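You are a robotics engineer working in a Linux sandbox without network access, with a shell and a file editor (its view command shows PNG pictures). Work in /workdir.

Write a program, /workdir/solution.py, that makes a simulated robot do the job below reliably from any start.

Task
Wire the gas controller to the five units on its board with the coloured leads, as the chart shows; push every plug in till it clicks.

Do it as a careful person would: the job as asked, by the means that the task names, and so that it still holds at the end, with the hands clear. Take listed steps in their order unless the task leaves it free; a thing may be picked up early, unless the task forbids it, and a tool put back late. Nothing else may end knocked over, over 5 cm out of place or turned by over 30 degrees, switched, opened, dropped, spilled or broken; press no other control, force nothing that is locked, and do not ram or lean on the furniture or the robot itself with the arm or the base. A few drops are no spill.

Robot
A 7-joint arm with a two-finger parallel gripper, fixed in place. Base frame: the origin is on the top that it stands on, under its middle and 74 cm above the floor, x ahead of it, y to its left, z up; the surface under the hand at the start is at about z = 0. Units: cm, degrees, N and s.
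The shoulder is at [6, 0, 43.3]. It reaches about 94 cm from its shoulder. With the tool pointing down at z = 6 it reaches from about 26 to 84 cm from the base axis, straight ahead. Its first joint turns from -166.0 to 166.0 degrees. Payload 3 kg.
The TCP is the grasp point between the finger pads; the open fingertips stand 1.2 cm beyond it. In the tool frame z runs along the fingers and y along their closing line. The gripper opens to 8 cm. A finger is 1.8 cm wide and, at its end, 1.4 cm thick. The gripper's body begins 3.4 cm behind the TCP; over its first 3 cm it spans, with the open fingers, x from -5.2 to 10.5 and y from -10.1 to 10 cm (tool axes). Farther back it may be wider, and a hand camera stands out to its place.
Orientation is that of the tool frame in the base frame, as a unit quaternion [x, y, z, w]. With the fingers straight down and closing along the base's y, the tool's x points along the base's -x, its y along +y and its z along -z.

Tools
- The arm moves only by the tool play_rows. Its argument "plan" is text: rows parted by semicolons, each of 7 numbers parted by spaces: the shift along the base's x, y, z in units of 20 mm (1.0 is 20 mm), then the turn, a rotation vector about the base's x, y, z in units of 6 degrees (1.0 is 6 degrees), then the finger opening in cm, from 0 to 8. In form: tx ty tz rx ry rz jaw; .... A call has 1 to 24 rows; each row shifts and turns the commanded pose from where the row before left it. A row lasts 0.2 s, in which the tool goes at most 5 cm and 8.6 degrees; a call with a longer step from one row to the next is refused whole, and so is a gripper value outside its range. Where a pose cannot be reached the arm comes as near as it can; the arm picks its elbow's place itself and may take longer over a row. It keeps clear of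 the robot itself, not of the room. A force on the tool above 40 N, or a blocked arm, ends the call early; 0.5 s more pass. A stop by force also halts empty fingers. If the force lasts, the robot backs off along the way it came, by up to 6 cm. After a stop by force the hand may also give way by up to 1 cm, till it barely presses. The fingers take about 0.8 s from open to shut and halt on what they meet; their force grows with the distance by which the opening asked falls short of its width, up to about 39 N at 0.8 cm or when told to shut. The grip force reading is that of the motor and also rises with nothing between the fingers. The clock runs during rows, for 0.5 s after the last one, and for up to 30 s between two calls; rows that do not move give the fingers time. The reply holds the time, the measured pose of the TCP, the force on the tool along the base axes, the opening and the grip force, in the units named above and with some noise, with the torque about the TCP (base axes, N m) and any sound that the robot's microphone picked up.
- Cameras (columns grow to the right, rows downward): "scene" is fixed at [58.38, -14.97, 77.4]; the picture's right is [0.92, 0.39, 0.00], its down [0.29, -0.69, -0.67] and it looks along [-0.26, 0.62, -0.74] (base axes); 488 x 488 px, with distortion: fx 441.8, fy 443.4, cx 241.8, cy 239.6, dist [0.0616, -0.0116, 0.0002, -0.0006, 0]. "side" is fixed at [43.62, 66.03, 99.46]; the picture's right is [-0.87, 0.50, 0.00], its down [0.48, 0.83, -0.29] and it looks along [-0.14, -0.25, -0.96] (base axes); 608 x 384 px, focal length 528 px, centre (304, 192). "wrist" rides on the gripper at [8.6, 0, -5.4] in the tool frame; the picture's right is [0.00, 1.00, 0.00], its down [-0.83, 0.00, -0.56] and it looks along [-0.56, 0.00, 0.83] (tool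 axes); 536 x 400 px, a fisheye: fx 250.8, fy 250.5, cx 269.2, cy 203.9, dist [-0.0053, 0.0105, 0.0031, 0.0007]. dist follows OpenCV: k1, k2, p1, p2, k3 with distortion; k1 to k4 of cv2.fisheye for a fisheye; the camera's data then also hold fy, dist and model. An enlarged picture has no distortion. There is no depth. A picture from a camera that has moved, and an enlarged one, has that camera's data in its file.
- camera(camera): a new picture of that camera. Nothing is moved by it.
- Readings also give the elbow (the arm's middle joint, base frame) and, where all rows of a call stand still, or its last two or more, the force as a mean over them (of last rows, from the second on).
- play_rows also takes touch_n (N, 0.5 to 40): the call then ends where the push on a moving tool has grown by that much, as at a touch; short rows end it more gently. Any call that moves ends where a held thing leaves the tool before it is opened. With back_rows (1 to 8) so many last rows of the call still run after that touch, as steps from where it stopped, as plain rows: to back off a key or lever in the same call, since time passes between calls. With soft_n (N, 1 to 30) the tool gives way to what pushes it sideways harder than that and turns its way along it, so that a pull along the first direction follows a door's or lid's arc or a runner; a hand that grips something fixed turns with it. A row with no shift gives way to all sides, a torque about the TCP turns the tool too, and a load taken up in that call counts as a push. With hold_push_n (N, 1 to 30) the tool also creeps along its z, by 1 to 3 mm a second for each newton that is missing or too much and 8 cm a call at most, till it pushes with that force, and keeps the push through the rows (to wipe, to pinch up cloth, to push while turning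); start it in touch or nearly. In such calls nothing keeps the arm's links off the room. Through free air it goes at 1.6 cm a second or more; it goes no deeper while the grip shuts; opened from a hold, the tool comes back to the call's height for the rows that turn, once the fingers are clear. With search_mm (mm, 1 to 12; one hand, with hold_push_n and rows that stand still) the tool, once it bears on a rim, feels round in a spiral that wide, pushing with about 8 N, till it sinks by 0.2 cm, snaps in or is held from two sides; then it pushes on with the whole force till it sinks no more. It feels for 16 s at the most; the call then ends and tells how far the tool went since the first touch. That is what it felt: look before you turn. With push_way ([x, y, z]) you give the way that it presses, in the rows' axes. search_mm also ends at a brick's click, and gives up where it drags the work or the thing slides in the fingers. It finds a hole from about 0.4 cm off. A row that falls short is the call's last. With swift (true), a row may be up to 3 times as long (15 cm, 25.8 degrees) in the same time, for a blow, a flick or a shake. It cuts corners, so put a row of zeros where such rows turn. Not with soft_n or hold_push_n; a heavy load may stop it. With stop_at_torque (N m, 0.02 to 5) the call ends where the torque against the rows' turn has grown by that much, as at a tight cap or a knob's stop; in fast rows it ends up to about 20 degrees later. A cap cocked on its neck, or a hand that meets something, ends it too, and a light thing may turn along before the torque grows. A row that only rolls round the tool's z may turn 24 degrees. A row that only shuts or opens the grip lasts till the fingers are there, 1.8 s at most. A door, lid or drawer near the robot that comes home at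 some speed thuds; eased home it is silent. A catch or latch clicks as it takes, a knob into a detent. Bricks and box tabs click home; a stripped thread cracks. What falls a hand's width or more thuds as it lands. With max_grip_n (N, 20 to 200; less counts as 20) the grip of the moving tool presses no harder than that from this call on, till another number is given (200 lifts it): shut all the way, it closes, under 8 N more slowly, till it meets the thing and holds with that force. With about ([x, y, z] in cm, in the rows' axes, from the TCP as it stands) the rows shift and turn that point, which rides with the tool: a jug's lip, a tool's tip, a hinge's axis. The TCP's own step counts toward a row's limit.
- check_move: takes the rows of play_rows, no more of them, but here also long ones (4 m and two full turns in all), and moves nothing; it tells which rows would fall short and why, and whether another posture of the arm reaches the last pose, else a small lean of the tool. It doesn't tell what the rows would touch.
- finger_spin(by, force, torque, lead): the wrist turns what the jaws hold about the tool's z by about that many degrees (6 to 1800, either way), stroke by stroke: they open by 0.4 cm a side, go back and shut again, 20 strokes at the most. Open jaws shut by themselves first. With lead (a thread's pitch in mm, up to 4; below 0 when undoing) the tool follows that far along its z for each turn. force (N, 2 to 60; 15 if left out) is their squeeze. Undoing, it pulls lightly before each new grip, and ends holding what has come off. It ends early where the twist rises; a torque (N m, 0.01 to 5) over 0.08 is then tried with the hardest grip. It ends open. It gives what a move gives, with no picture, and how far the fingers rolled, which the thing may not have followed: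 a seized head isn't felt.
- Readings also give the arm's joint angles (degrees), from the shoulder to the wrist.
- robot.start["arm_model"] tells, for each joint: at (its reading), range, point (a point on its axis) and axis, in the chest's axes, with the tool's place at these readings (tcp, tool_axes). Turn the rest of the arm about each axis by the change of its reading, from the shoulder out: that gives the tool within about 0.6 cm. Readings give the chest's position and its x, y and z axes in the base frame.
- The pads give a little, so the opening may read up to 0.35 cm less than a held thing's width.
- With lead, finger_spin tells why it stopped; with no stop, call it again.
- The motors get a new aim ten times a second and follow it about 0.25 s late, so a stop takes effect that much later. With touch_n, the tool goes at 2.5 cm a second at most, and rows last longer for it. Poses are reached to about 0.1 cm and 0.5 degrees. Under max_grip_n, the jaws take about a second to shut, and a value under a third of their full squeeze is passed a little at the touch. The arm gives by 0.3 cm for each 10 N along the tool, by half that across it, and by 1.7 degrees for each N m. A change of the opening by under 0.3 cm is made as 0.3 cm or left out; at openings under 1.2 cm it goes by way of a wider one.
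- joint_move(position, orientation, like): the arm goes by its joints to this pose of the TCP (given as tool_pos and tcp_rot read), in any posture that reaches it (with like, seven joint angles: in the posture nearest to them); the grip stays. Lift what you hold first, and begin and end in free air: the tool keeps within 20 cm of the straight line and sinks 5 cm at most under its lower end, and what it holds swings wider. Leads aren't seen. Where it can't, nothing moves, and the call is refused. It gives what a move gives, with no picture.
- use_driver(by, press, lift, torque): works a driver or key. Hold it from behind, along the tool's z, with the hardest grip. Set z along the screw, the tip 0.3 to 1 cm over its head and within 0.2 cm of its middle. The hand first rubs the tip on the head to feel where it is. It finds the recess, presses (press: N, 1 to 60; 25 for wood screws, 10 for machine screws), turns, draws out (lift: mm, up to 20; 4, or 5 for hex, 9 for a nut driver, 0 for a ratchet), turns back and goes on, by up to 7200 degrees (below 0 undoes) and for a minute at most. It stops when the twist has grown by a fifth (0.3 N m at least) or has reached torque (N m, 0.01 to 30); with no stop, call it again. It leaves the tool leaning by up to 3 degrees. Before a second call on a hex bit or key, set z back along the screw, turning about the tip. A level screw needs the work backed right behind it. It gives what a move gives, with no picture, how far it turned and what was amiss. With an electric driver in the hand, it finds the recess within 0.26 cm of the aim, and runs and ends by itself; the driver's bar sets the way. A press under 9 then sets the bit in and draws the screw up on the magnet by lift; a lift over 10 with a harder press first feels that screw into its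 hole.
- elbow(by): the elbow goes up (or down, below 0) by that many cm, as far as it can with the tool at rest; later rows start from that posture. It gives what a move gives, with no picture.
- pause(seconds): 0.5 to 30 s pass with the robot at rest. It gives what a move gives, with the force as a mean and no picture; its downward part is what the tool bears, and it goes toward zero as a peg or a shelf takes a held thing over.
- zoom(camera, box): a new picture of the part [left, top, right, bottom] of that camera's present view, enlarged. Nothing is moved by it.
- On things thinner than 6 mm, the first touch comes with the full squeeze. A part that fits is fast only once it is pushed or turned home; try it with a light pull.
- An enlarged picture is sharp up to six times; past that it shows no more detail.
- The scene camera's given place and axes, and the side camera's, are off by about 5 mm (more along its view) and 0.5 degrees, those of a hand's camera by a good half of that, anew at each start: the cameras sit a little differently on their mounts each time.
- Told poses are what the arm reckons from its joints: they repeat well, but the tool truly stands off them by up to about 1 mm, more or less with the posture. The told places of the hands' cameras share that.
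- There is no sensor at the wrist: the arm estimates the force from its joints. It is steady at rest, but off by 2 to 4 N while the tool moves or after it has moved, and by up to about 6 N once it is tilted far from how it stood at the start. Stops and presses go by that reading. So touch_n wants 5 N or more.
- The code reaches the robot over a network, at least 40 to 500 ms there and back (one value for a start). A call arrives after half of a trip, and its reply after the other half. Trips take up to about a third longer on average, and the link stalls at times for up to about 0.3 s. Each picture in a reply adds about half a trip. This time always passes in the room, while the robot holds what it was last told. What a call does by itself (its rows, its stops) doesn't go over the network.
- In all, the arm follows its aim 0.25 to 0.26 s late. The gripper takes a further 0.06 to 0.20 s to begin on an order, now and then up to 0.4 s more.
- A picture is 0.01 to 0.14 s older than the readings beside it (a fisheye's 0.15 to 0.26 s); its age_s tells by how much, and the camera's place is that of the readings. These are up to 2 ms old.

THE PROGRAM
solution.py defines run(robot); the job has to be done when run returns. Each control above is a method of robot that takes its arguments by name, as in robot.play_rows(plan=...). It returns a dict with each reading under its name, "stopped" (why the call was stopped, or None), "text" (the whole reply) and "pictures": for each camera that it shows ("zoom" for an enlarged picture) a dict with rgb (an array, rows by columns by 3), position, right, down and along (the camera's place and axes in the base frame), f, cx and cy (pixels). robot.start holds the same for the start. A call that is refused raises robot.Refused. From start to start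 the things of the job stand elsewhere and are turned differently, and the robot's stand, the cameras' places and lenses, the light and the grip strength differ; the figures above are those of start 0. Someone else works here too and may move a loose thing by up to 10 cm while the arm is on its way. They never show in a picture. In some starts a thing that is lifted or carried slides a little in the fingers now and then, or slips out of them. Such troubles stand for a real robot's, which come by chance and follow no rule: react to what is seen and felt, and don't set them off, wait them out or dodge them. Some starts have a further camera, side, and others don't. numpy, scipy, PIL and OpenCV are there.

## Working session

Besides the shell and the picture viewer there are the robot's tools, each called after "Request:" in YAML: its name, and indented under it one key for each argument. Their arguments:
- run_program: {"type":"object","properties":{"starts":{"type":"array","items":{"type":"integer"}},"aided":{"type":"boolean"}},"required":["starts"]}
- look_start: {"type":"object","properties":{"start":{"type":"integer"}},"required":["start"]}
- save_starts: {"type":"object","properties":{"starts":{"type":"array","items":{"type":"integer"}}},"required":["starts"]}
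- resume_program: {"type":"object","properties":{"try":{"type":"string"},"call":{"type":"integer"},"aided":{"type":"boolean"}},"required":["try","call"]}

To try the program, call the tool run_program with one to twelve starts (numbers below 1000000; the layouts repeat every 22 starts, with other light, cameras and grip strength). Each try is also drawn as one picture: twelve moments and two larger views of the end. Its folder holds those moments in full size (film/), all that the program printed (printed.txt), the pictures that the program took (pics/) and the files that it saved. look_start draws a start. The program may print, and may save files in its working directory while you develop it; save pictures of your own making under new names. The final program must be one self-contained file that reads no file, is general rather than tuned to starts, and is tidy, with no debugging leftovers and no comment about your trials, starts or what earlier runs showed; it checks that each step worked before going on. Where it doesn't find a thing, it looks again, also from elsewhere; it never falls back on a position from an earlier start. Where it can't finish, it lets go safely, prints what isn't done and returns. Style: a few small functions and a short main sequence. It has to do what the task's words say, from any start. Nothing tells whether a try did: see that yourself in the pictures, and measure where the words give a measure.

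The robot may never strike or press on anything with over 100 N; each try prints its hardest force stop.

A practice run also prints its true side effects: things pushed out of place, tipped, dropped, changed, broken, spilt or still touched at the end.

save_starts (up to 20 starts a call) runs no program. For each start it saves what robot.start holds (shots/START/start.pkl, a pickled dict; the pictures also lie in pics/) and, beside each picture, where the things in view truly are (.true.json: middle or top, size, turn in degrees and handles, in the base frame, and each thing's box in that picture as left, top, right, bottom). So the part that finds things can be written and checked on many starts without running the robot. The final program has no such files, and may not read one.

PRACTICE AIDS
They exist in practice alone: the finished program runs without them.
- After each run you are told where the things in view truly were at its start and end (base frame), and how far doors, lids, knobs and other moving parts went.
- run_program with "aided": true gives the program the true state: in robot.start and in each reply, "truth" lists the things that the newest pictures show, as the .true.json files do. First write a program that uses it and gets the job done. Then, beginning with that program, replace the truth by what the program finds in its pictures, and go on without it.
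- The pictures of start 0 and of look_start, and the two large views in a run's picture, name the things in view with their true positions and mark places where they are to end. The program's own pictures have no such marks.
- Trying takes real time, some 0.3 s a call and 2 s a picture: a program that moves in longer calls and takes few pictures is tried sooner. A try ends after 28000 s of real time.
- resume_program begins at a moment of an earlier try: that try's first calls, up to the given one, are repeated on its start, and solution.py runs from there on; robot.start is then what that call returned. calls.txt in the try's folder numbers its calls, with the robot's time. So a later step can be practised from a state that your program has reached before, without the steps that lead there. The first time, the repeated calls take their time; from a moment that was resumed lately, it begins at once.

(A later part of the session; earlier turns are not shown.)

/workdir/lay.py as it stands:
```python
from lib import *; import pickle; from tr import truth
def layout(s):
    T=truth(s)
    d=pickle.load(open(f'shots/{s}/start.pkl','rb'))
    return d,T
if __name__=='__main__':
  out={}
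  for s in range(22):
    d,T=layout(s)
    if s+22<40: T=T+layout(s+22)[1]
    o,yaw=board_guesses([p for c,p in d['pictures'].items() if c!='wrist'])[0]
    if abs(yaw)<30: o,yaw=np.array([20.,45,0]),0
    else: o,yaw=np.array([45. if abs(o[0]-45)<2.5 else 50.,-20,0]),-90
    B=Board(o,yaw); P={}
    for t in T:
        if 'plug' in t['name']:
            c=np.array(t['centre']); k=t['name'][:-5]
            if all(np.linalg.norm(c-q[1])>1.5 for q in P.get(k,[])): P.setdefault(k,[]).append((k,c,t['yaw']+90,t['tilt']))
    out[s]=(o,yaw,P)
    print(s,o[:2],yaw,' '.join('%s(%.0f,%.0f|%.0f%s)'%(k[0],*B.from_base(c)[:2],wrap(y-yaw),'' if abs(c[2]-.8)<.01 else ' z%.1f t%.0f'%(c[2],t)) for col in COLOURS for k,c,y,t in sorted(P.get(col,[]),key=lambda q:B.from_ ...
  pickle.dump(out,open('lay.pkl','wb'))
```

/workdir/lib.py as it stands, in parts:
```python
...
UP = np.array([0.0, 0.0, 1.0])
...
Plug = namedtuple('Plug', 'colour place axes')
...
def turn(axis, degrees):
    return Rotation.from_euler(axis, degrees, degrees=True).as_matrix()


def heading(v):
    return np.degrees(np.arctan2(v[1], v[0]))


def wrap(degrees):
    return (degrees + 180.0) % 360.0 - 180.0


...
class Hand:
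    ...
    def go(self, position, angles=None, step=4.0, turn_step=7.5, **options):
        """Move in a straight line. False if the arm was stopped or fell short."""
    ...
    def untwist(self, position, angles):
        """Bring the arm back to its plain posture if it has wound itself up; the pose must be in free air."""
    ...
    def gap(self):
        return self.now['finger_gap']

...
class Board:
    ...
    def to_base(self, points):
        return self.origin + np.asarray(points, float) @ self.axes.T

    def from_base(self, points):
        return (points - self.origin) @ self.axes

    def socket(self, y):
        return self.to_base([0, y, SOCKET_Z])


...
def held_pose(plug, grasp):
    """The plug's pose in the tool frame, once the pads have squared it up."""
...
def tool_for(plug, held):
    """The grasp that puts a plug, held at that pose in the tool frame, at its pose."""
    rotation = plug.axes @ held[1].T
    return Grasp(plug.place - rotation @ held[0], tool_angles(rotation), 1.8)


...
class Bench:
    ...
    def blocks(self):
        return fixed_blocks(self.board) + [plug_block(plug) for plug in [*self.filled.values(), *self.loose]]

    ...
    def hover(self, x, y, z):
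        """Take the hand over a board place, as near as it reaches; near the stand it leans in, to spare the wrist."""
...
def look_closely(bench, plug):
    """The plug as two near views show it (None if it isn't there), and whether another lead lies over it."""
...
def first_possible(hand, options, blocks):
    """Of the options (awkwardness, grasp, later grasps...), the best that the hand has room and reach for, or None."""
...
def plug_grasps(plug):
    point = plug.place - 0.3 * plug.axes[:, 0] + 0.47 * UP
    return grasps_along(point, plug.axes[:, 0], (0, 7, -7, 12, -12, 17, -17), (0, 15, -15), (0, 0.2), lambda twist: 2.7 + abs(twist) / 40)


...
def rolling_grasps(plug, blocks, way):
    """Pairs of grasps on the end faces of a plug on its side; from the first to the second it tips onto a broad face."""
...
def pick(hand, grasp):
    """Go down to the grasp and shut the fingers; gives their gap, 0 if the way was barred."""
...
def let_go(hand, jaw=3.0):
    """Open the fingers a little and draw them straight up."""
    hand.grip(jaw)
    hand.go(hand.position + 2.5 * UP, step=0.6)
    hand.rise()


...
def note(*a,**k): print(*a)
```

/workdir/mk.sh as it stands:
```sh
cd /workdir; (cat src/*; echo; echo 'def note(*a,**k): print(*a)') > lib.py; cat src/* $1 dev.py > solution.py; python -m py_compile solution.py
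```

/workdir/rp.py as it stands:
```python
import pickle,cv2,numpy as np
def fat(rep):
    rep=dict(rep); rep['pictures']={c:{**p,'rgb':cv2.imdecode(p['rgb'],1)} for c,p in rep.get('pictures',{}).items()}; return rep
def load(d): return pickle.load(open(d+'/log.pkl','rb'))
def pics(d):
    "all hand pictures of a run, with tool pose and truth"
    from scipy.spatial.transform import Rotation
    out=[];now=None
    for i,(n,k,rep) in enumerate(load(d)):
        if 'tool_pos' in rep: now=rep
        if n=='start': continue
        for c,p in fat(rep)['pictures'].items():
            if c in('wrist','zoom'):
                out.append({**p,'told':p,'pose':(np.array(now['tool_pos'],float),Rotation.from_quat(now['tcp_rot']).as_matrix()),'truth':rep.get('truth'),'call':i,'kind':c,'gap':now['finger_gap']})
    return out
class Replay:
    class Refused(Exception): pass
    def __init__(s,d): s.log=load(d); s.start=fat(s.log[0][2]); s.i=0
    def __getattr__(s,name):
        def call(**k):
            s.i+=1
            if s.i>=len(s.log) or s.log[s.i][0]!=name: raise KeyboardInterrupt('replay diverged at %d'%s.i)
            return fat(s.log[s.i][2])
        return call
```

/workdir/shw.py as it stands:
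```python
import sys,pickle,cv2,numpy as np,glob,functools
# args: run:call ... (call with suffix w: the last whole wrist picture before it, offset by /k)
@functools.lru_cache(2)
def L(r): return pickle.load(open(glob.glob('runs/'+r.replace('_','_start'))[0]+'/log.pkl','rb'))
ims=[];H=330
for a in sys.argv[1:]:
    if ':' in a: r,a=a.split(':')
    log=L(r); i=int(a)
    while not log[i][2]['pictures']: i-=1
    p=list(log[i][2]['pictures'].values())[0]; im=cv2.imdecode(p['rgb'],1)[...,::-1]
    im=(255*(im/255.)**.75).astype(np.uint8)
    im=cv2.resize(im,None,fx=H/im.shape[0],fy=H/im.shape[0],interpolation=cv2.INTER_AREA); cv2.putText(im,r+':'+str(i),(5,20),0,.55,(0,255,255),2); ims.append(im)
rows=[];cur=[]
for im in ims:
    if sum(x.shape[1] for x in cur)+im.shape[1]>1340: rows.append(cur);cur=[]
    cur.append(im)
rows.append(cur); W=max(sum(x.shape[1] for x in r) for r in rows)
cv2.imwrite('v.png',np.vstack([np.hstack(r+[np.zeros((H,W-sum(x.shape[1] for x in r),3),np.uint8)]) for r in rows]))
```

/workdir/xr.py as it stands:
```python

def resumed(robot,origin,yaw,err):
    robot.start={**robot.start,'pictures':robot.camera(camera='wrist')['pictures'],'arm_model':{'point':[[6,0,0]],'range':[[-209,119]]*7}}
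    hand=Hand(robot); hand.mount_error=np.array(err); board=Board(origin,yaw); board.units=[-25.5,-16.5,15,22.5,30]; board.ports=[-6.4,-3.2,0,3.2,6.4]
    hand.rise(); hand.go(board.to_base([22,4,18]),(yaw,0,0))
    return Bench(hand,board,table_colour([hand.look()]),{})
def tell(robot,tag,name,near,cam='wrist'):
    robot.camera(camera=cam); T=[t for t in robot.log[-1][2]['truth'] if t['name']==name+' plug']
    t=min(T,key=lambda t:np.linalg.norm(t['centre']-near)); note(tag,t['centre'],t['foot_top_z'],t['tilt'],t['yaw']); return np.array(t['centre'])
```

View /workdir/v.png

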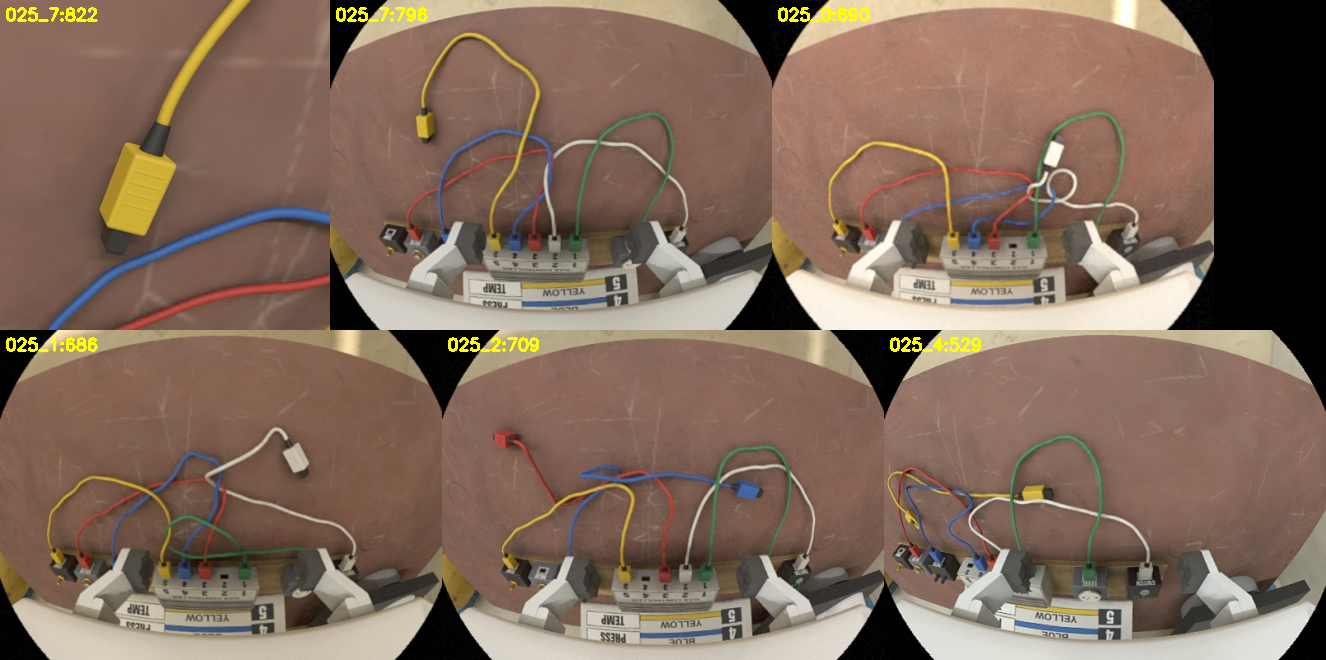

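```bash
cd /workdir && cut -c1-150 runs/026_start7/notes.txt | head -40; echo; cut -c1-150 runs/027_start7/notes.txt | head -50; python lay.py
```

```text
8 plug 76.91832099135165 err [ 0.19 -0.09 -0.05] yaw 36.9 pitch -0.7/90 z0.9
13 gap 2.68
14  held [60.0, -39.7, 0.9] [0.0, 1.8] 89 -84.0
18  rolled [59.9, -39.8, 1.6] [0.4, 2.7] 89 167.0
20    ! row 5: TOUCH [1.7, -2.1, 1.6] [ 60.4 -40.1   3.3]
21  down [59.9, -39.8, 1.1] [0.0, 2.2] 90 167.0
24  open [60.1, -39.7, 0.9] [0.0, 1.8] 90 -52.0
29  left [60.1, -39.7, 0.9] [0.0, 1.8] 90 -52.0
33 plug 78.45311369598792 err [ 0.24 -0.15  0.06] yaw 40.5 pitch 3.1/90 z0.9
38 gap 2.68
39  held [60.0, -39.6, 0.9] [0.0, 1.9] 88 -101.0
43  rolled [59.9, -39.5, 1.8] [0.6, 2.9] 89 -13.0
45    ! row 5: TOUCH [-2.6, -2.8, 1.7] [ 58.8 -39.6   2.9]
46  down [60.0, -39.5, 1.1] [0.0, 2.3] 89 -13.0
49  open [61.6, -40.4, 0.9] [0.0, 1.8] 90 -55.0
54  left [61.6, -40.4, 0.9] [0.0, 1.8] 90 -55.0
58 plug 65.6377375864578 err [ 0.19 -0.09  0.17] yaw 30.6 pitch 2.6/90 z0.9
63 gap 2.67
64  held [62.1, -40.4, 0.9] [0.0, 1.8] 90 -113.0
68  rolled [61.8, -40.5, 1.5] [0.4, 2.6] 91 156.0
70    ! row 4: TOUCH [2.9, -1.9, 0.8] [ 62.2 -40.9   3.3]
72  down [61.8, -40.4, 1.1] [0.0, 2.2] 90 156.0
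75  open [61.2, -40.3, 0.9] [0.0, 1.8] 90 -56.0
80  left [61.2, -40.3, 0.9] [0.0, 1.8] 90 -56.0
84 plug 69.68714236643176 err [ 0.27 -0.12 -0.03] yaw 35.7 pitch 1.8/90 z0.9
88    ! w 4 (row 4: the arm is stretched; short by 0.4 cm and 0.0 degrees) [2.9, -2.1, 0.4] [ 62.  -40.6   4.3]
88 gap 0
89  held [61.2, -40.3, 0.9] [0.0, 1.8] 90 -56.0
93  rolled [61.2, -40.3, 0.9] [0.0, 1.8] 90 -56.0
97  down [61.4, -40.3, 0.9] [0.0, 1.9] 88 -109.0
100  open [61.4, -40.3, 0.9] [0.0, 1.8] 90 -57.0
105  left [61.4, -40.3, 0.9] [0.0, 1.8] 90 -57.0

14 move gap 1.53 [-103.18    0.      6.38] [15.35  0.    8.  ]
25  laid [23.1, -42.2, 1.0] [-0.1, 2.1] 86 24.0
31 turn over [array([-244.76,    0.  ,  -44.  ]), array([-244.76,    0.  ,   22.  ])] err [-0.06  0.03  0.02] yaw 91.2 pitch -4.6/86 z1.0
36   ends 2.67 [ 0.3 -3.  -0.5] [-0.   -0.02  0.04]
38   rolled 2.67
45  turned [23.9, -43.7, 1.0] [-0.1, 2.0] 86 35.0
50 turn over [array([-233.04,    0.  ,   22.  ]), array([-233.04,    0.  ,  -44.  ])] err [-0.11  0.03 -0.01] yaw 92.0 pitch -2.5/86 z1.0
55   ends 2.68 [ 1.3 -2.7  2.4] [ 0.02  0.01 -0.03]
57   rolled 2.68
64  turned [23.7, -43.4, 1.0] [-0.1, 2.1] 86 34.0
74 move gap 1.53 [-143.01    0.     -9.96] [-179.65    0.    -12.  ]
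83  laid [34.8, -39.9, 1.1] [-0.1, 2.3] 86 -74.0
88 turn over [array([-88.85,   0.  ,  22.  ]), array([-88.85,   0.  , -44.  ])] err [-0.06 -0.03  0.06] yaw 165.2 pitch -2.6/86 z1.1
93   ends 2.69 [-2.6 -3.1  0.5] [ 0.02  0.04 -0.01]
95   rolled 2.69
96    ! row 3: the arm was blocked (forearm on something outside) [2.7, -3.7, -0.4] [ 35.2 -38.4   3.5]
102  turned [34.6, -38.7, 0.8] [0.0, 1.6] 90 -98.0
112 move gap 1.72 [171.9    0.   -12.15] [  0.35   0.   -12.  ]
123  laid [73.0, -44.3, 0.9] [0.0, 1.8] 90 -71.0
131 turn over None err [ 0.29 -0.09 -0.02] yaw 25.4 pitch 3.5/90 z0.9
134  turned [73.0, -44.3, 0.9] [0.0, 1.8] 90 -71.0
142 turn over None err [ 0.45 -0.22 -0.55] yaw 26.6 pitch 3.2/90 z0.9
145  turned [73.0, -44.3, 0.9] [0.0, 1.8] 90 -71.0
0 [20. 45.] 0 g(18,-35|-98) g(24,13|82) w(1,-38|-97) w(13,8|75) r(12,-24|-91) r(13,24|89) b(7,-28|-83) b(4,20|90) y(16,-27|-93) y(18,21|87)
1 [20. 45.] 0 g(24,-17|-70) g(14,30|103) w(16,-29|-89) w(12,19|102) r(10,-24|-91) r(10,24|90) b(6,-25|-90) b(6,23|90) y(17,-18|-113) y(25,28|92)
2 [20. 45.] 0 g(23,-25|-91) g(24,22|89) w(12,-36|-90) w(12,11|90) r(4,-18|-94) r(4,30|90) b(1,-34|-96) b(6,13|94) y(17,-29|-94) y(20,19|86)
3 [20. 45.] 0 g(23,-38|-87) g(20,10|93) w(14,-29|-89) w(14,19|91) r(10,-18|-91) r(11,30|89) b(4,-24|-91) b(5,24|89) y(17,-22|-94) y(20,26|86)
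4 [ 50. -20.] -90 g(24,-31|-89) g(24,16|91) w(3,-17|-81) w(6,30|84) r(4,-23|-99) r(7,24|76) b(-1,-37|-103) b(8,10|70) y(9,-26|-100) y(17,21|81)
5 [20. 45.] 0 g(25,-33|-88) g(23,15|92) w(14,-29|-91) w(15,18|89) r(11,-22|-93) r(13,26|87) b(3,-26|-93) b(6,22|87) y(18,-24|-91) y(19,24|89)
6 [20. 45.] 0 g(26,-20|-78) g(24,28|87) w(7,-32|-62) w(3,13|115 z0.9 t87) r(1,-24|-95) r(10,23|83) b(23,-8|-27) b(5,30|87) y(21,-28|-85) y(19,20|93)
7 [ 50. -20.] -90 g(19,-30|-93) g(23,18|85) w(15,-15|-89) w(14,33|91) r(9,-22|-90) r(9,26|90) b(4,-20|-91) b(4,28|89) y(24,-20|-104) y(16,25|92)
8 [20. 45.] 0 g(5,-25|-134) g(20,18|81) w(15,-35|-87) w(10,13|98) r(10,-15|-91) r(15,32|83) b(3,-23|-94) b(3,24|90) y(20,-17|-93) y(22,30|90)
9 [20. 45.] 0 g(20,-15|-83) g(14,32|97) w(17,-29|-87) w(10,18|105) r(4,-26|-88) r(6,22|81) b(6,-15|-89) b(8,32|90) y(8,-22|-96) y(13,25|84)
10 [20. 45.] 0 g(16,-34|-97) g(22,14|83) w(7,-33|-92) w(3,14|101) r(9,-21|-93) r(12,27|87) b(3,-23|-87) b(5,24|105) y(19,-26|-97) y(25,22|83)
11 [20. 45.] 0 g(22,-19|-94) g(25,28|80) w(14,-32|-88) w(12,16|90) r(8,-15|-97) r(14,32|80) b(4,-21|-89) b(4,27|91) y(20,-25|-93) y(28,22|68)
12 [20. 45.] 0 g(12,-38|-100) g(19,9|84) w(10,-30|-89) w(15,17|88) r(13,-24|-74) r(16,22|58) b(5,-22|-91) b(5,26|89) y(18,-11|-84) y(7,35|100)
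13 [20. 45.] 0 g(21,-29|-98) g(27,19|82) w(14,-36|-93) w(15,11|106) r(10,-15|-88) r(9,33|92) b(5,-24|-91) b(6,24|89) y(11,-27|-80 z0.9 t83) y(19,19|78)
14 [20. 45.] 0 g(27,-24|-86) g(24,24|94) w(10,-34|-95) w(14,14|85) r(8,-25|-94) r(12,23|86) b(5,-25|-90) b(5,23|90) y(20,-28|-88) y(18,19|92)
15 [20. 45.] 0 g(11,-36|-104) g(22,10|76) w(11,-29|-93) w(13,19|88) r(9,-14|-97) r(15,33|84) b(4,-24|-91) b(5,24|89) y(8,-21|-114) y(17,25|82)
16 [20. 45.] 0 g(25,-28|-93) g(27,20|87) w(8,-34|-98) w(15,13|82) r(14,-25|-107) r(9,20|83) b(5,-28|-89) b(4,20|91) y(20,-28|-87) y(17,20|93)
17 [20. 45.] 0 g(27,-31|-87) g(24,17|93) w(19,-35|-81) w(4,8|131 z1.0 t88) r(12,-27|-87) r(11,21|94) b(3,-29|-93) b(5,18|87) y(22,-30|-84) y(17,18|96)
18 [20. 45.] 0 g(23,-24|-94) g(27,24|86) w(14,-28|-92) w(16,20|88) r(9,-20|-88) r(7,28|92) b(2,-14|-176 z0.9 t90) b(5,34|127 z0.9 t90) y(4,-34|-87) y(6,14|83 z1.1 t90)
19 [20. 45.] 0 g(22,-14|-83) g(14,33|98) w(-0,-37|-103) w(12,9|76) r(12,-23|-89) r(11,25|90) b(6,-29|-77) b(8,17|81) y(19,-23|-89) y(19,24|96)
20 [ 45. -20.] -90 g(20,-14|-94) g(18,33|94) w(10,-29|-94) w(13,19|87) r(3,-17|-110) r(6,30|88) b(5,-23|-90) b(8,20|123 z0.9 t86) y(24,-32|-82) y(17,15|98)
21 [20. 45.] 0 g(23,-24|-97) g(29,23|83) w(14,-39|-78) w(2,7|104) r(10,-16|-92) r(10,32|90) b(5,-32|-88) b(3,16|94) y(7,-30|-114) y(12,17|89)
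```

```bash
cd /workdir && (cat xr.py; cat <<'E'
def run(robot):
    bench=resumed(robot,(50.12,-19.97,0),-89.65,[0.19,-0.23,0.13,0.02,-0.17,-0.13]); hand,board=bench.hand,bench.board
    plug=Plug('yellow',np.array([59.6,-39.8,.8]),np.eye(3)); rng=np.random.default_rng(1); anchor=np.array([3,6.4])
    last='start'
    for k in range(30):
        hand.jaw=8
        seen,_=look_closely(bench,plug)
        if seen is None: note('lost'); hand.jaw=8; bench.hover(20,-5,22); plug=plug._replace(place=tell(robot,' t','yellow',plug.place)); continue
        plug=seen
        T=min([t for t in robot.log[-1][2]['truth'] if t['name']=='yellow plug'],key=lambda t:np.linalg.norm(t['centre']-plug.place))
        for _ in range(20):
            u,v=rng.uniform(18,24),rng.uniform(-28,20); d=np.array([u,v])-anchor
            head=heading(d)+rng.uniform(-100,100)
            new=Plug('yellow',board.to_base([u,v,.9]),turn('z',board.yaw+head))
            if np.linalg.norm(d)>38 or np.linalg.norm(new.place-hand.shoulder)>70: continue
            found=first_possible(hand,[(c,g,tool_for(new,held_pose(plug,g))) for c,g in plug_grasps(plug) if g.angles[1]==0 and abs(wrap(2*(g.angles[0]-heading(plug.axes[:,0]))))<1],bench.blocks())
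            if found: break
        if not found: note('none'); break
        a,b=found; hand.untwist(np.array([*a.position[:2],20]),a.angles); gap=pick(hand,a)
        note('R',last,'-> at (%.0f,%.0f|%.0f)'%(*board.from_base(plug.place)[:2],wrap(heading(plug.axes[:,0])-board.yaw)),T['foot_top_z'],T['tilt'],'gap',gap)
        mode=k%3; z=(6,26,6)[mode]
        hand.go(hand.position+z*UP,step=2); hand.go(b.position+z*UP,b.angles,step=2,touch_n=15); hand.go(b.position+3*UP,step=2,touch_n=15)
        if mode<2: hand.go(b.position+.2*UP,step=.5,touch_n=8)
        let_go(hand,4); plug=new; last='%s (%.0f,%.0f|%.0f)'%(('low','high','drop')[mode],u,v,wrap(head))
        hand.jaw=8; bench.hover(20,np.clip(v,-22,22),22); plug=plug._replace(place=tell(robot,' t','yellow',plug.place))
E
) > x5.py && sh mk.sh x5.py
```

```text
(no output)
```

Request:
resume_program:
  try: "025_start7"
  call: 822
  aided: true

```text
start 7: the program ran to its end; ended at 1627 s after 199 calls; force stops 0; side effects: none; picture: runs/028_start7/film.png
truly, at the start (base frame, cm): white lead middle [58.8, -34.5, 0.3]; white plug middle [34.9, -34.9, 0.8], turned 91.0 degrees; white plug middle [82.6, -34.0, 0.8], turned -89.0 degrees; green lead middle [44.1, -40.5, 0.3]; green plug middle [20.2, -39.4, 0.8], turned 87.0 degrees; green plug middle [67.9, -42.7, 0.8], turned -95.0 degrees; blue lead middle [53.6, -23.9, 0.3]; blue plug middle [29.7, -23.6, 0.8], turned 89.0 degrees; blue plug middle [77.5, -24.1, 0.8], turned -91.0 degrees; red lead middle [51.8, -28.7, 0.3]; red plug middle [27.9, -28.9, 0.8], turned 90.0 degrees; red plug middle [75.7, -28.6, 0.8], turned -90.0 degrees; yellow lead middle [52.7, -41.3, 0.4]; yellow plug middle [30.3, -43.9, 0.8], turned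 76.0 degrees; yellow plug middle [75.2, -35.6, 0.8], turned -88.0 degrees
truly, at the end (base frame, cm): white lead middle [38.0, -32.2, 1.5]; white plug middle [24.5, -21.1, 3.4], turned 1.0 degrees; white plug middle [46.8, -21.2, 3.4], turned 2.0 degrees; green lead middle [37.2, -33.5, 1.6]; green plug middle [33.5, -21.1, 3.4], turned -1.0 degrees; green plug middle [43.6, -21.1, 3.4], turned 0.0 degrees; blue lead middle [55.6, -32.6, 1.6]; blue plug middle [53.1, -21.2, 3.4], turned -3.0 degrees; blue plug middle [64.9, -21.2, 3.4], turned -1.0 degrees; red lead middle [57.3, -31.1, 1.4]; red plug middle [50.0, -21.3, 3.4], turned -1.0 degrees; red plug middle [72.4, -21.2, 3.4], turned -3.0 degrees; yellow lead middle [46.7, -41.5, 1.3]; yellow plug middle [56.4, -21.1, 3.4], turned -1.0 degrees; yellow plug middle [38.8, -55.6, -8.8], turned 125.0 degrees
```

```bash
cd /workdir; grep -v ' t \[' runs/028_start7/notes.txt | cut -c1-150 | head -40; python shw.py 028_7:20 40 60 80 100 120 140 
```

```text
14 R start -> at (20,9|167) [0.0, 1.8] 90 gap 1.54
29 lost
35 lost
41 lost
47 lost
53 lost
59 lost
65 lost
71 lost
77 lost
83 lost
89 lost
95 lost
101 lost
107 lost
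113 lost
119 lost
125 lost
131 lost
137 lost
143 lost
149 lost
155 lost
161 lost
167 lost
173 lost
179 lost
185 lost
191 lost
197 lost
```

View /workdir/v.png

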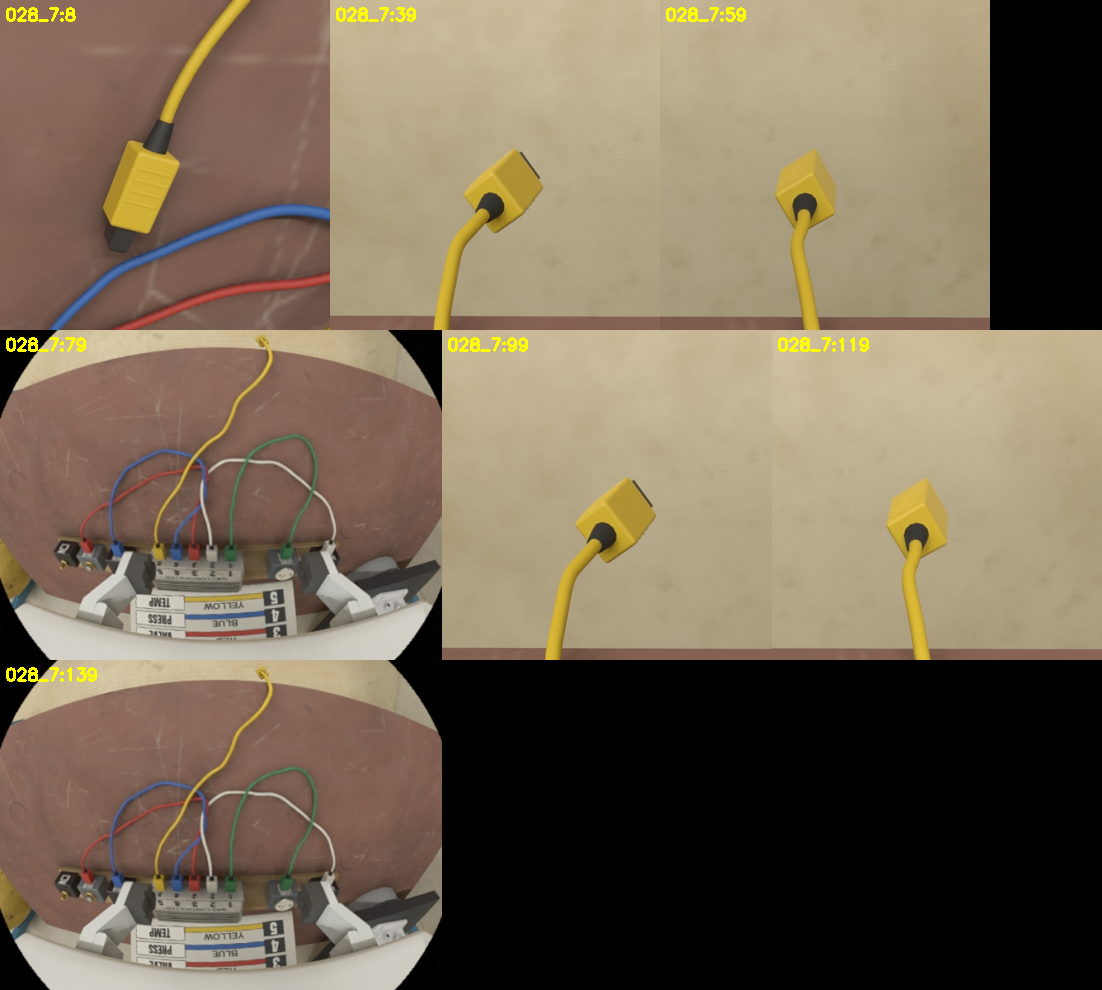

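```bash
cd /workdir && (cat xr.py; cat <<'E'
def run(robot):
    bench=resumed(robot,(50.12,-19.97,0),-89.65,[0.19,-0.23,0.13,0.02,-0.17,-0.13]); hand,board=bench.hand,bench.board
    plug=Plug('yellow',np.array([59.6,-39.8,.8]),np.eye(3)); anchor=board.socket(6.4)
    def after(tag):
        nonlocal plug
        hand.jaw=8; bench.hover(20,np.clip(board.from_base(plug.place)[1],-22,22),22); plug=plug._replace(place=tell(robot,tag,'yellow',plug.place))
        T=min([t for t in robot.log[-1][2]['truth'] if t['name']=='yellow plug'],key=lambda t:np.linalg.norm(t['centre']-plug.place))
        return T['foot_top_z'][1]-T['foot_top_z'][0]-3.9*abs(np.cos(np.radians(T['tilt'])))
    def move(u,v,head,z=5):
        nonlocal plug
        plug,_=look_closely(bench,plug); new=Plug('yellow',board.to_base([u,v,.9]),turn('z',board.yaw+head))
        opts=[(c,g,tool_for(new,held_pose(plug,g))) for c,g in plug_grasps(plug)]
        a,b=first_possible(hand,opts,bench.blocks()); hand.untwist(np.array([*a.position[:2],20]),a.angles); gap=pick(hand,a); note('move gap',gap,(u,v,head))
        hand.go(hand.position+z*UP); hand.go(b.position+z*UP,b.angles,step=2); hand.go(b.position+.1*UP,step=.5,touch_n=8)
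        let_go(hand,4); plug=new; return after(' laid')
    def roll(way,z):
        nonlocal plug
        plug,_=look_closely(bench,plug); blocks=bench.blocks()
        opts=[o for o in rolling_grasps(plug,blocks,way) if abs(wrap(o[1].angles[0]-board.yaw-180))<90]
        start,end=first_possible(hand,opts,blocks); hand.untwist(np.array([*start.position[:2],20]),start.angles); gap=pick(hand,start)
        inward=(anchor-plug.place)*[1,1,0]; inward*=min(.35,z/60)
        hand.go(hand.position+2*UP,step=1); hand.go(end.position+z*UP+inward,step=2,touch_n=12); hand.go(hand.position,end.angles)
        hand.go(end.position+2*UP,step=2,touch_n=12); hand.go(end.position,step=.3,touch_n=8); note('roll',way,z,start.angles,gap,hand.gap())
        let_go(hand,4.4); return after(' turned')
    for place in ((20,-27,-75),(18,-25,-100),(20,-22,-60),(20,-27,-75)):
        h=move(*place)
        for way,z in ((1,22),(-1,22),(1,22),(-1,22)):
            if h>1.7: h=roll(way,z)
        move(20,10,170)
E
) > x5.py && sh mk.sh x5.py
```

```text
(no output)
```

Request:
resume_program:
  try: "025_start7"
  call: 822
  aided: true

```text
start 7: the program ran to its end; ended at 2438 s after 444 calls; force stops 0; side effects: none; picture: runs/029_start7/film.png
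truly, at the start (base frame, cm): white lead middle [58.8, -34.5, 0.3]; white plug middle [34.9, -34.9, 0.8], turned 91.0 degrees; white plug middle [82.6, -34.0, 0.8], turned -89.0 degrees; green lead middle [44.1, -40.5, 0.3]; green plug middle [20.2, -39.4, 0.8], turned 87.0 degrees; green plug middle [67.9, -42.7, 0.8], turned -95.0 degrees; blue lead middle [53.6, -23.9, 0.3]; blue plug middle [29.7, -23.6, 0.8], turned 89.0 degrees; blue plug middle [77.5, -24.1, 0.8], turned -91.0 degrees; red lead middle [51.8, -28.7, 0.3]; red plug middle [27.9, -28.9, 0.8], turned 90.0 degrees; red plug middle [75.7, -28.6, 0.8], turned -90.0 degrees; yellow lead middle [52.7, -41.3, 0.4]; yellow plug middle [30.3, -43.9, 0.8], turned 76.0 degrees; yellow plug middle [75.2, -35.6, 0.8], turned -88.0 degrees
truly, at the end (base frame, cm): white lead middle [38.1, -32.2, 1.5]; white plug middle [24.5, -21.1, 3.4], turned 1.0 degrees; white plug middle [46.9, -21.2, 3.4], turned 2.0 degrees; green lead middle [37.7, -33.6, 1.5]; green plug middle [33.4, -21.1, 3.4], turned -1.0 degrees; green plug middle [43.6, -21.1, 3.4], turned 1.0 degrees; blue lead middle [55.7, -32.6, 1.6]; blue plug middle [53.1, -21.2, 3.4], turned -3.0 degrees; blue plug middle [64.9, -21.2, 3.4], turned -1.0 degrees; red lead middle [57.4, -31.2, 1.4]; red plug middle [50.0, -21.3, 3.4], turned -1.0 degrees; red plug middle [72.4, -21.2, 3.4], turned -3.0 degrees; yellow lead middle [43.6, -36.3, 1.6]; yellow plug middle [56.3, -21.2, 3.4], turned -2.0 degrees; yellow plug middle [29.6, -37.1, 1.0], turned -27.0 degrees
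Traceback (most recent call last):
  File "solution.py", line 1078, in run
    try: _run(rec)
         ~~~~^^^^^
  File "solution.py", line 1047, in run
    if h>1.7: h=roll(way,z)
                ~~~~^^^^^^^
  File "solution.py", line 1039, in roll
    start,end=first_possible(hand,opts,blocks); hand.untwist(np.array([*start.position[:2],20]),start.angles); gap=pick(hand,start)
    ^^^^^^^^^
TypeError: cannot unpack non-iterable NoneType object
```

```bash
cd /workdir; cat runs/029_start7/notes.txt | cut -c1-130 | head -60
```

```text
14 move gap 1.54 (20, -27, -75)
24  laid [23.4, -40.5, 1.2] [-0.3, 2.7] 72 26.0
39    ! row 8: TOUCH [0.4, -1.7, 0.8] [ 23.5 -39.8   3.1]
39 roll 1 22 [-243.28    0.    -44.  ] 2.67 2.67
44  turned [24.0, -42.0, 1.2] [-0.3, 2.7] 72 25.0
59    ! row 8: TOUCH [-0.4, -1.3, -0.7] [ 25.  -43.2   2.8]
59 roll -1 22 [-243.97    0.     22.  ] 2.69 2.67
64  turned [23.5, -41.0, 1.3] [-0.3, 3.0] 68 60.0
79    ! row 8: TOUCH [1.1, -2.1, 2.7] [ 23.1 -40.4   3.1]
79 roll 1 22 [-207.18    0.    -44.  ] 2.67 2.67
84  turned [24.5, -42.1, 1.4] [-0.4, 3.1] 69 30.0
99    ! row 8: TOUCH [2.2, -2.6, 0.1] [ 25.8 -42.6   2.9]
99 roll -1 22 [-212.75    0.     22.  ] 2.69 2.67
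104  turned [24.8, -41.9, 1.3] [-0.3, 2.9] 70 70.0
115 move gap 1.53 (20, 10, 170)
124  laid [60.4, -39.9, 1.1] [0.0, 2.2] 90 175.0
135 move gap 1.53 (18, -25, -100)
143  laid [26.0, -38.2, 1.2] [0.0, 2.3] 90 33.0
159 roll 1 22 [ 32.82   0.   -44.  ] 2.68 2.67
165  turned [25.8, -38.5, 1.2] [0.0, 2.3] 90 34.0
181    ! row 8: TOUCH [-5.1, -1.6, 0.8] [ 24.8 -39.5   2.8]
181 roll -1 22 [34.01  0.   22.  ] 2.68 2.68
187  turned [25.9, -37.5, 0.9] [0.0, 1.8] 90 162.0
201    ! row 10: the arm was blocked (upper arm on something outside) [1.9, -0.3, 0.4] [ 37.2 -31.   24.9]
203 roll 1 22 [ 50.81   0.   -44.  ] 2.67 2.67
209  turned [25.7, -37.5, 0.9] [0.0, 1.8] 90 120.0
225    ! row 8: TOUCH [-3.7, -1.9, -0.1] [ 25.  -38.4   2.8]
225 roll -1 22 [47.61  0.   22.  ] 2.67 2.67
231  turned [26.1, -36.2, 0.9] [0.0, 1.8] 90 -155.0
241 move gap 1.53 (20, 10, 170)
250  laid [60.5, -39.7, 0.9] [0.0, 1.8] 90 -157.0
260 move gap 1.53 (20, -22, -60)
268  laid [33.1, -38.1, 1.1] [0.0, 2.2] 90 -111.0
282    ! row 10: the arm was blocked (upper arm on something outside) [2.0, -1.2, -0.2] [ 41.6 -31.3  25. ]
284 roll 1 22 [ 69.1   0.  -44. ] 2.68 2.67
290  turned [33.7, -38.9, 1.5] [0.1, 3.0] 96 -113.0
306 roll -1 22 [74.59  0.   22.  ] 2.68 2.68
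312  turned [35.5, -36.9, 1.1] [0.0, 2.2] 90 -123.0
328 roll 1 22 [ 56.75   0.   -44.  ] 2.68 2.68
334  turned [36.0, -37.4, 1.2] [0.0, 2.3] 90 -122.0
350    ! row 8: TOUCH [-1.5, -2.7, 1.5] [ 35.6 -38.7   2.8]
350 roll -1 22 [57.14  0.   22.  ] 2.68 2.68
356  turned [36.4, -36.8, 1.6] [0.4, 2.8] 93 -139.0
366 move gap 1.53 (20, 10, 170)
369    ! row 11: TOUCH [-0.4, -3.1, 0.6] [ 60.1 -40.4   2.2]
375  laid [60.1, -39.7, 0.9] [0.0, 1.8] 90 172.0
386 move gap 1.53 (20, -27, -75)
394  laid [29.6, -35.3, 1.0] [-0.1, 2.1] 85 -32.0
408    ! row 10: the arm was blocked (upper arm on something outside) [1.0, -4.0, 0.6] [ 39.6 -29.6  25. ]
410    ! row 8: TOUCH [0.4, -1.8, 2.1] [ 30.3 -34.7   3.1]
410 roll 1 22 [ 59.42   0.   -44.  ] 2.67 2.67
416  turned [29.6, -35.6, 1.0] [-0.1, 2.1] 85 -32.0
429    ! w 9 (row 9: joint 5, 6 at its end (1 is at the shoulder); short by 1.2 cm and 1.0 degrees) [1.7, -2.4, -0.5] [ 36.5 -32.2
430    ! w 2 (row 2: joint 5, 6 at its end (1 is at the shoulder); short by 0.1 cm and 7.0 degrees) [0.4, -1.8, 2.0] [ 36.4 -32.1 
432    ! row 8: TOUCH [1.0, -2.4, 2.4] [ 29.3 -36.8   3. ]
432 roll -1 22 [58.64  0.   22.  ] 2.67 2.67
437    ! w 1 (row 1: joint 6, 7 at its end (1 is at the shoulder); short by 0.5 cm and 8.0 degrees) [-0.6, -1.5, 2.1] [ 29.6 -38.4
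438  turned [29.6, -37.1, 1.0] [-0.1, 2.0] 86 -27.0
439    ! w 1 (row 1: joint 6, 7 at its end (1 is at the shoulder); short by 0.2 cm and 4.0 degrees) [0.4, -2.7, 1.2] [ 29.4 -38.2 
441    ! w 1 (row 1: joint 6, 7 at its end (1 is at the shoulder); short by 0.2 cm and 4.0 degrees) [-0.2, -3.7, 1.4] [ 29.5 -37.9
```

```bash
cd /workdir && python - <<'E'
import rp,cv2,numpy as np
L=rp.load('runs/026_start7')
ims=[]
for i in (14,18,21,24,39,43,46,49):
    p=list(L[i][2]['pictures'].values())[0]; im=p['rgb']
    if im.ndim<3: im=cv2.imdecode(im,1)
    im=im[...,::-1]
    h,w=im.shape[:2]
    if w==536: im=im[130:310,179:359]
    ims.append(cv2.resize(im,(320,320),interpolation=cv2.INTER_CUBIC))
cv2.imwrite('v.png',np.vstack([np.hstack(ims[:4]),np.hstack(ims[4:])]))
E
cp v.png v1.png; python shw.py 029_7:24 124 143 165 187 268 312 394; python -c "
import cv2,numpy as np
a,b=cv2.imread('v1.png'),cv2.imread('v.png'); b=cv2.resize(b,(a.shape[1],b.shape[0]*a.shape[1]//b.shape[1])); cv2.imwrite('v.png',np.vstack([a,b]))"
```

```text
(no output)
```

View /workdir/v.png

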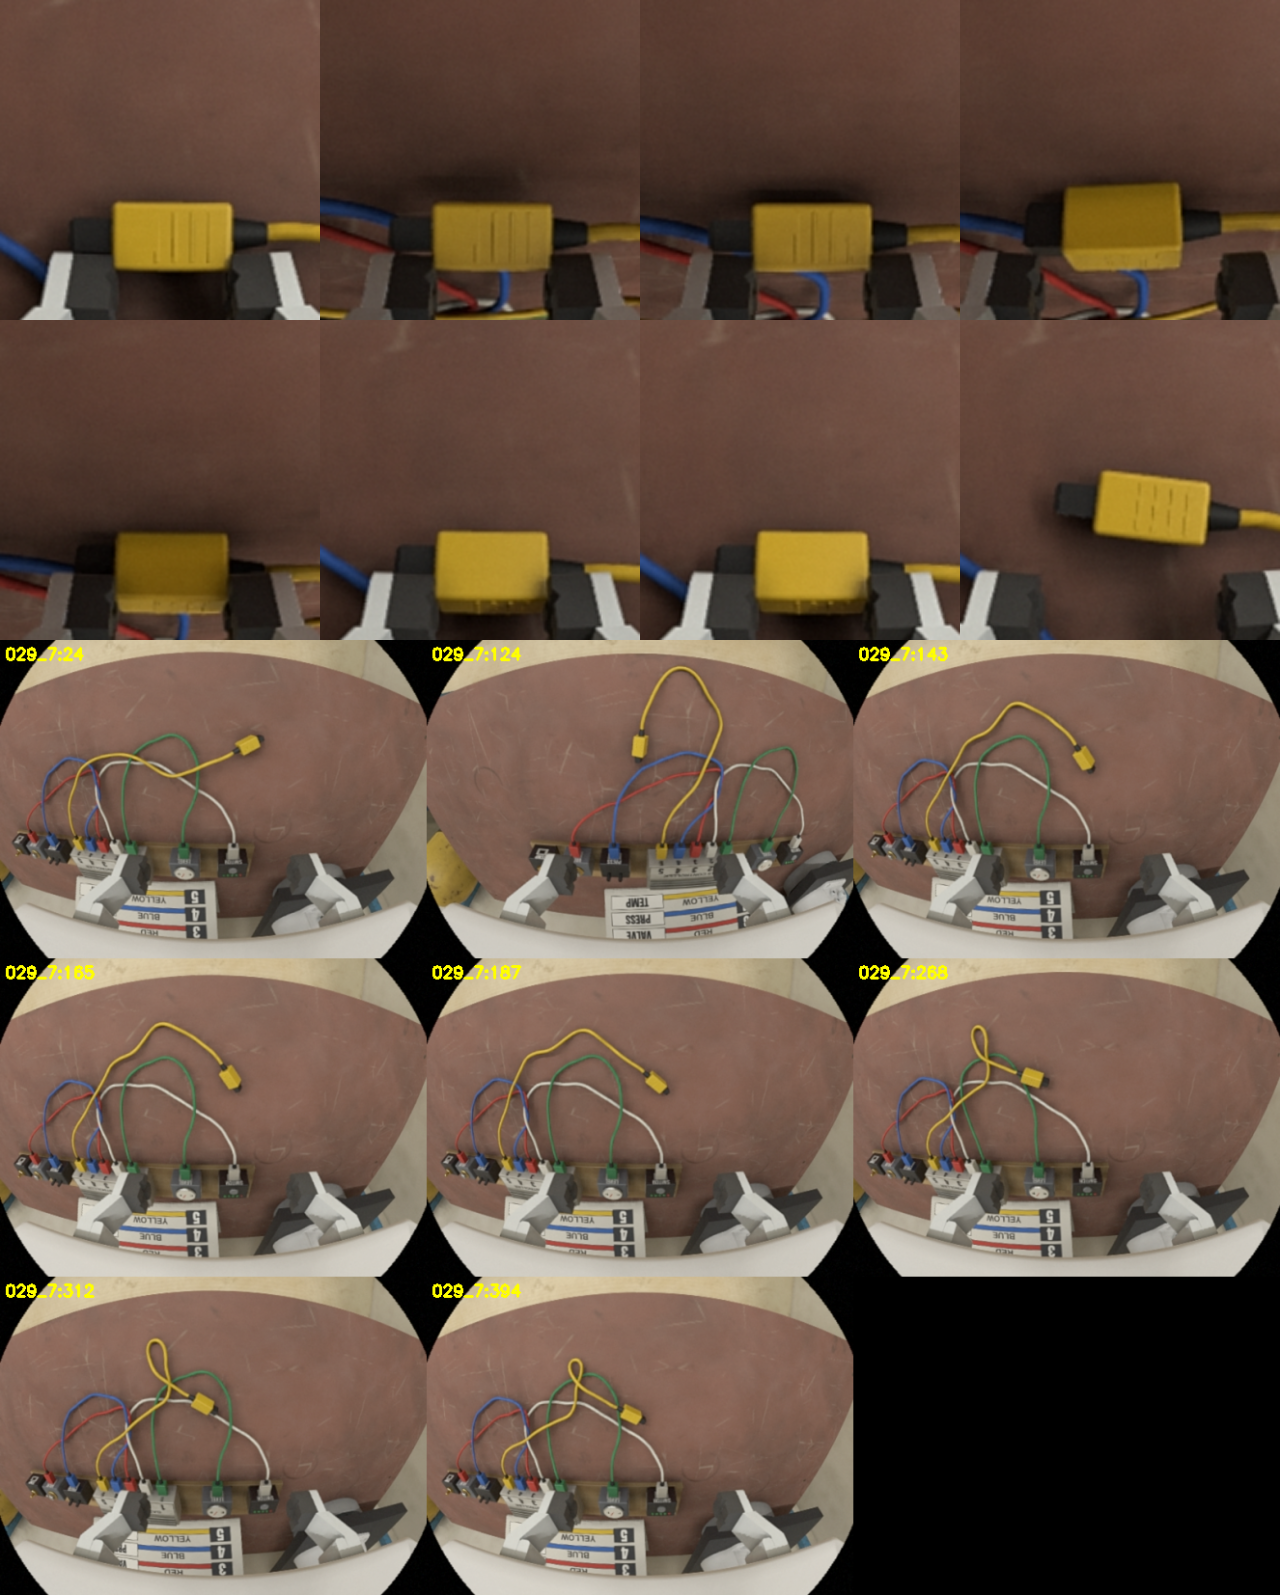

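```bash
cd /workdir && python - <<'E'
s=open('x5.py').read()
i=s.index('    for place in')
s=s[:i]+'''    for d,a in ((45.5,-62),(46.5,-55),(46.5,-72),(30,35),(46.5,-55)):
        u,v=1.45+d*np.cos(np.radians(a)),6.4+d*np.sin(np.radians(a))
        move(*((u,v,a) if d>40 else (20,10,170)),z=7)
'''
s=s.replace("hand.go(b.position+z*UP,b.angles,step=2); hand.go(b.position+.1*UP,step=.5,touch_n=8)","hand.go((a.position+b.position)/2+z*UP,step=2); hand.go(b.position+z*UP,b.angles,step=2,touch_n=10); hand.go(b.position+.1*UP,step=.5,touch_n=8)")
open('x5.py','w').write(s)
E
sh mk.sh x5.py
```

```text
(no output)
```

Request:
resume_program:
  try: "025_start7"
  call: 822
  aided: true

```text
start 7: the program ran to its end; ended at 1625 s after 109 calls; force stops 0; side effects: none; picture: runs/030_start7/film.png
truly, at the start (base frame, cm): white lead middle [58.8, -34.5, 0.3]; white plug middle [34.9, -34.9, 0.8], turned 91.0 degrees; white plug middle [82.6, -34.0, 0.8], turned -89.0 degrees; green lead middle [44.1, -40.5, 0.3]; green plug middle [20.2, -39.4, 0.8], turned 87.0 degrees; green plug middle [67.9, -42.7, 0.8], turned -95.0 degrees; blue lead middle [53.6, -23.9, 0.3]; blue plug middle [29.7, -23.6, 0.8], turned 89.0 degrees; blue plug middle [77.5, -24.1, 0.8], turned -91.0 degrees; red lead middle [51.8, -28.7, 0.3]; red plug middle [27.9, -28.9, 0.8], turned 90.0 degrees; red plug middle [75.7, -28.6, 0.8], turned -90.0 degrees; yellow lead middle [52.7, -41.3, 0.4]; yellow plug middle [30.3, -43.9, 0.8], turned 76.0 degrees; yellow plug middle [75.2, -35.6, 0.8], turned -88.0 degrees
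truly, at the end (base frame, cm): white lead middle [38.0, -32.2, 1.5]; white plug middle [24.5, -21.1, 3.4], turned 1.0 degrees; white plug middle [46.8, -21.2, 3.4], turned 2.0 degrees; green lead middle [37.2, -33.6, 1.6]; green plug middle [33.5, -21.1, 3.4], turned -1.0 degrees; green plug middle [43.6, -21.1, 3.4], turned 1.0 degrees; blue lead middle [55.6, -32.6, 1.6]; blue plug middle [53.1, -21.2, 3.4], turned -3.0 degrees; blue plug middle [64.9, -21.2, 3.4], turned -1.0 degrees; red lead middle [57.3, -31.1, 1.4]; red plug middle [50.0, -21.3, 3.4], turned -1.0 degrees; red plug middle [72.4, -21.2, 3.4], turned -3.0 degrees; yellow lead middle [38.7, -34.8, 2.2]; yellow plug middle [56.3, -21.2, 3.4], turned -3.0 degrees; yellow plug middle [20.2, -48.2, 1.3], turned 50.0 degrees
```

```bash
cd /workdir; cat runs/030_start7/notes.txt | cut -c1-130 | head -60; python shw.py $(grep laid runs/030_start7/notes.txt | awk '{print "030_7:"$1}')
```

```text
14 move gap 1.53 (np.float64(22.810956106758034), np.float64(-33.774115475081175), -62)
25  laid [19.5, -42.1, 1.2] [-0.3, 2.7] 72 60.0
36 move gap 1.53 (np.float64(28.121304290323646), np.float64(-31.690570059438123), -55)
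46  laid [21.7, -46.8, 1.2] [-0.3, 2.6] 76 73.0
57 move gap 1.53 (np.float64(15.819290238435055), np.float64(-37.82412800772464), -72)
67  laid [15.3, -34.9, 1.2] [-0.3, 2.7] 73 45.0
78 move gap 1.53 (20, 10, 170)
88  laid [60.9, -39.7, 1.2] [0.0, 2.5] 88 170.0
98 move gap 2.16 (np.float64(28.121304290323646), np.float64(-31.690570059438123), -55)
109  laid [20.2, -48.2, 1.3] [-0.3, 2.9] 69 50.0
```

View /workdir/v.png

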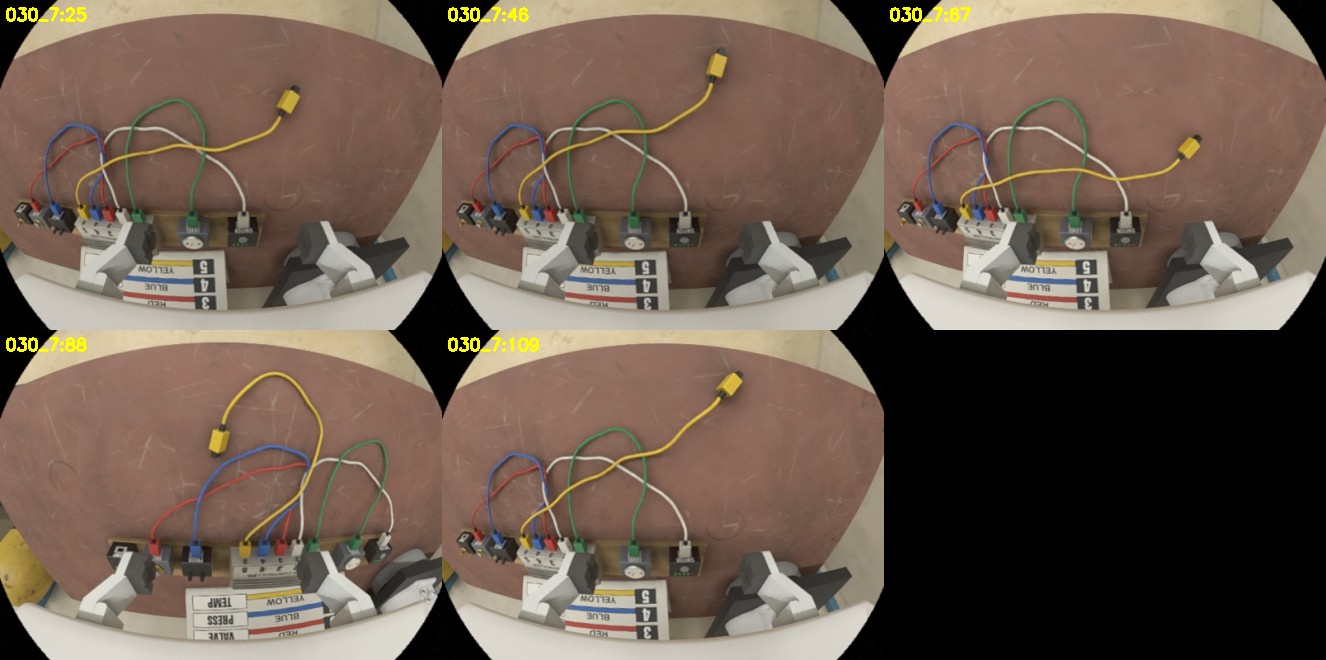

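```bash
cd /workdir && grep -n 'loose\|==' runs/025_start7/notes.txt | cut -c1-110 | sed -n '1,2p;15,24p'; python shw.py 025_7:21 23 25 275 352 396 443
```

```text
2:25 loose g(23,18) g(19,-30) w(15,-15) y(24,-19) b(4,27) w(14,33) y(16,25) b(4,-20) r(9,25) r(9,-22) 
3:25 == blue to 15 0
57:277 loose g(23,18) y(24,-20) y(16,25) g(19,-29) 
58:277 == yellow to 30 0
70:319 loose g(23,18) y(25,-10) g(19,-29) y(16,14) 
71:319 == yellow to 6 0
77:354 loose g(23,18) g(19,-29) y(17,16) 
78:354 == yellow to 30 1
90:398 loose g(23,18) g(19,-29) y(14,14) 
91:398 == yellow to 30 2
97:445 loose g(23,18) g(19,-29) y(13,14) 
98:445 == yellow to 30 3
```

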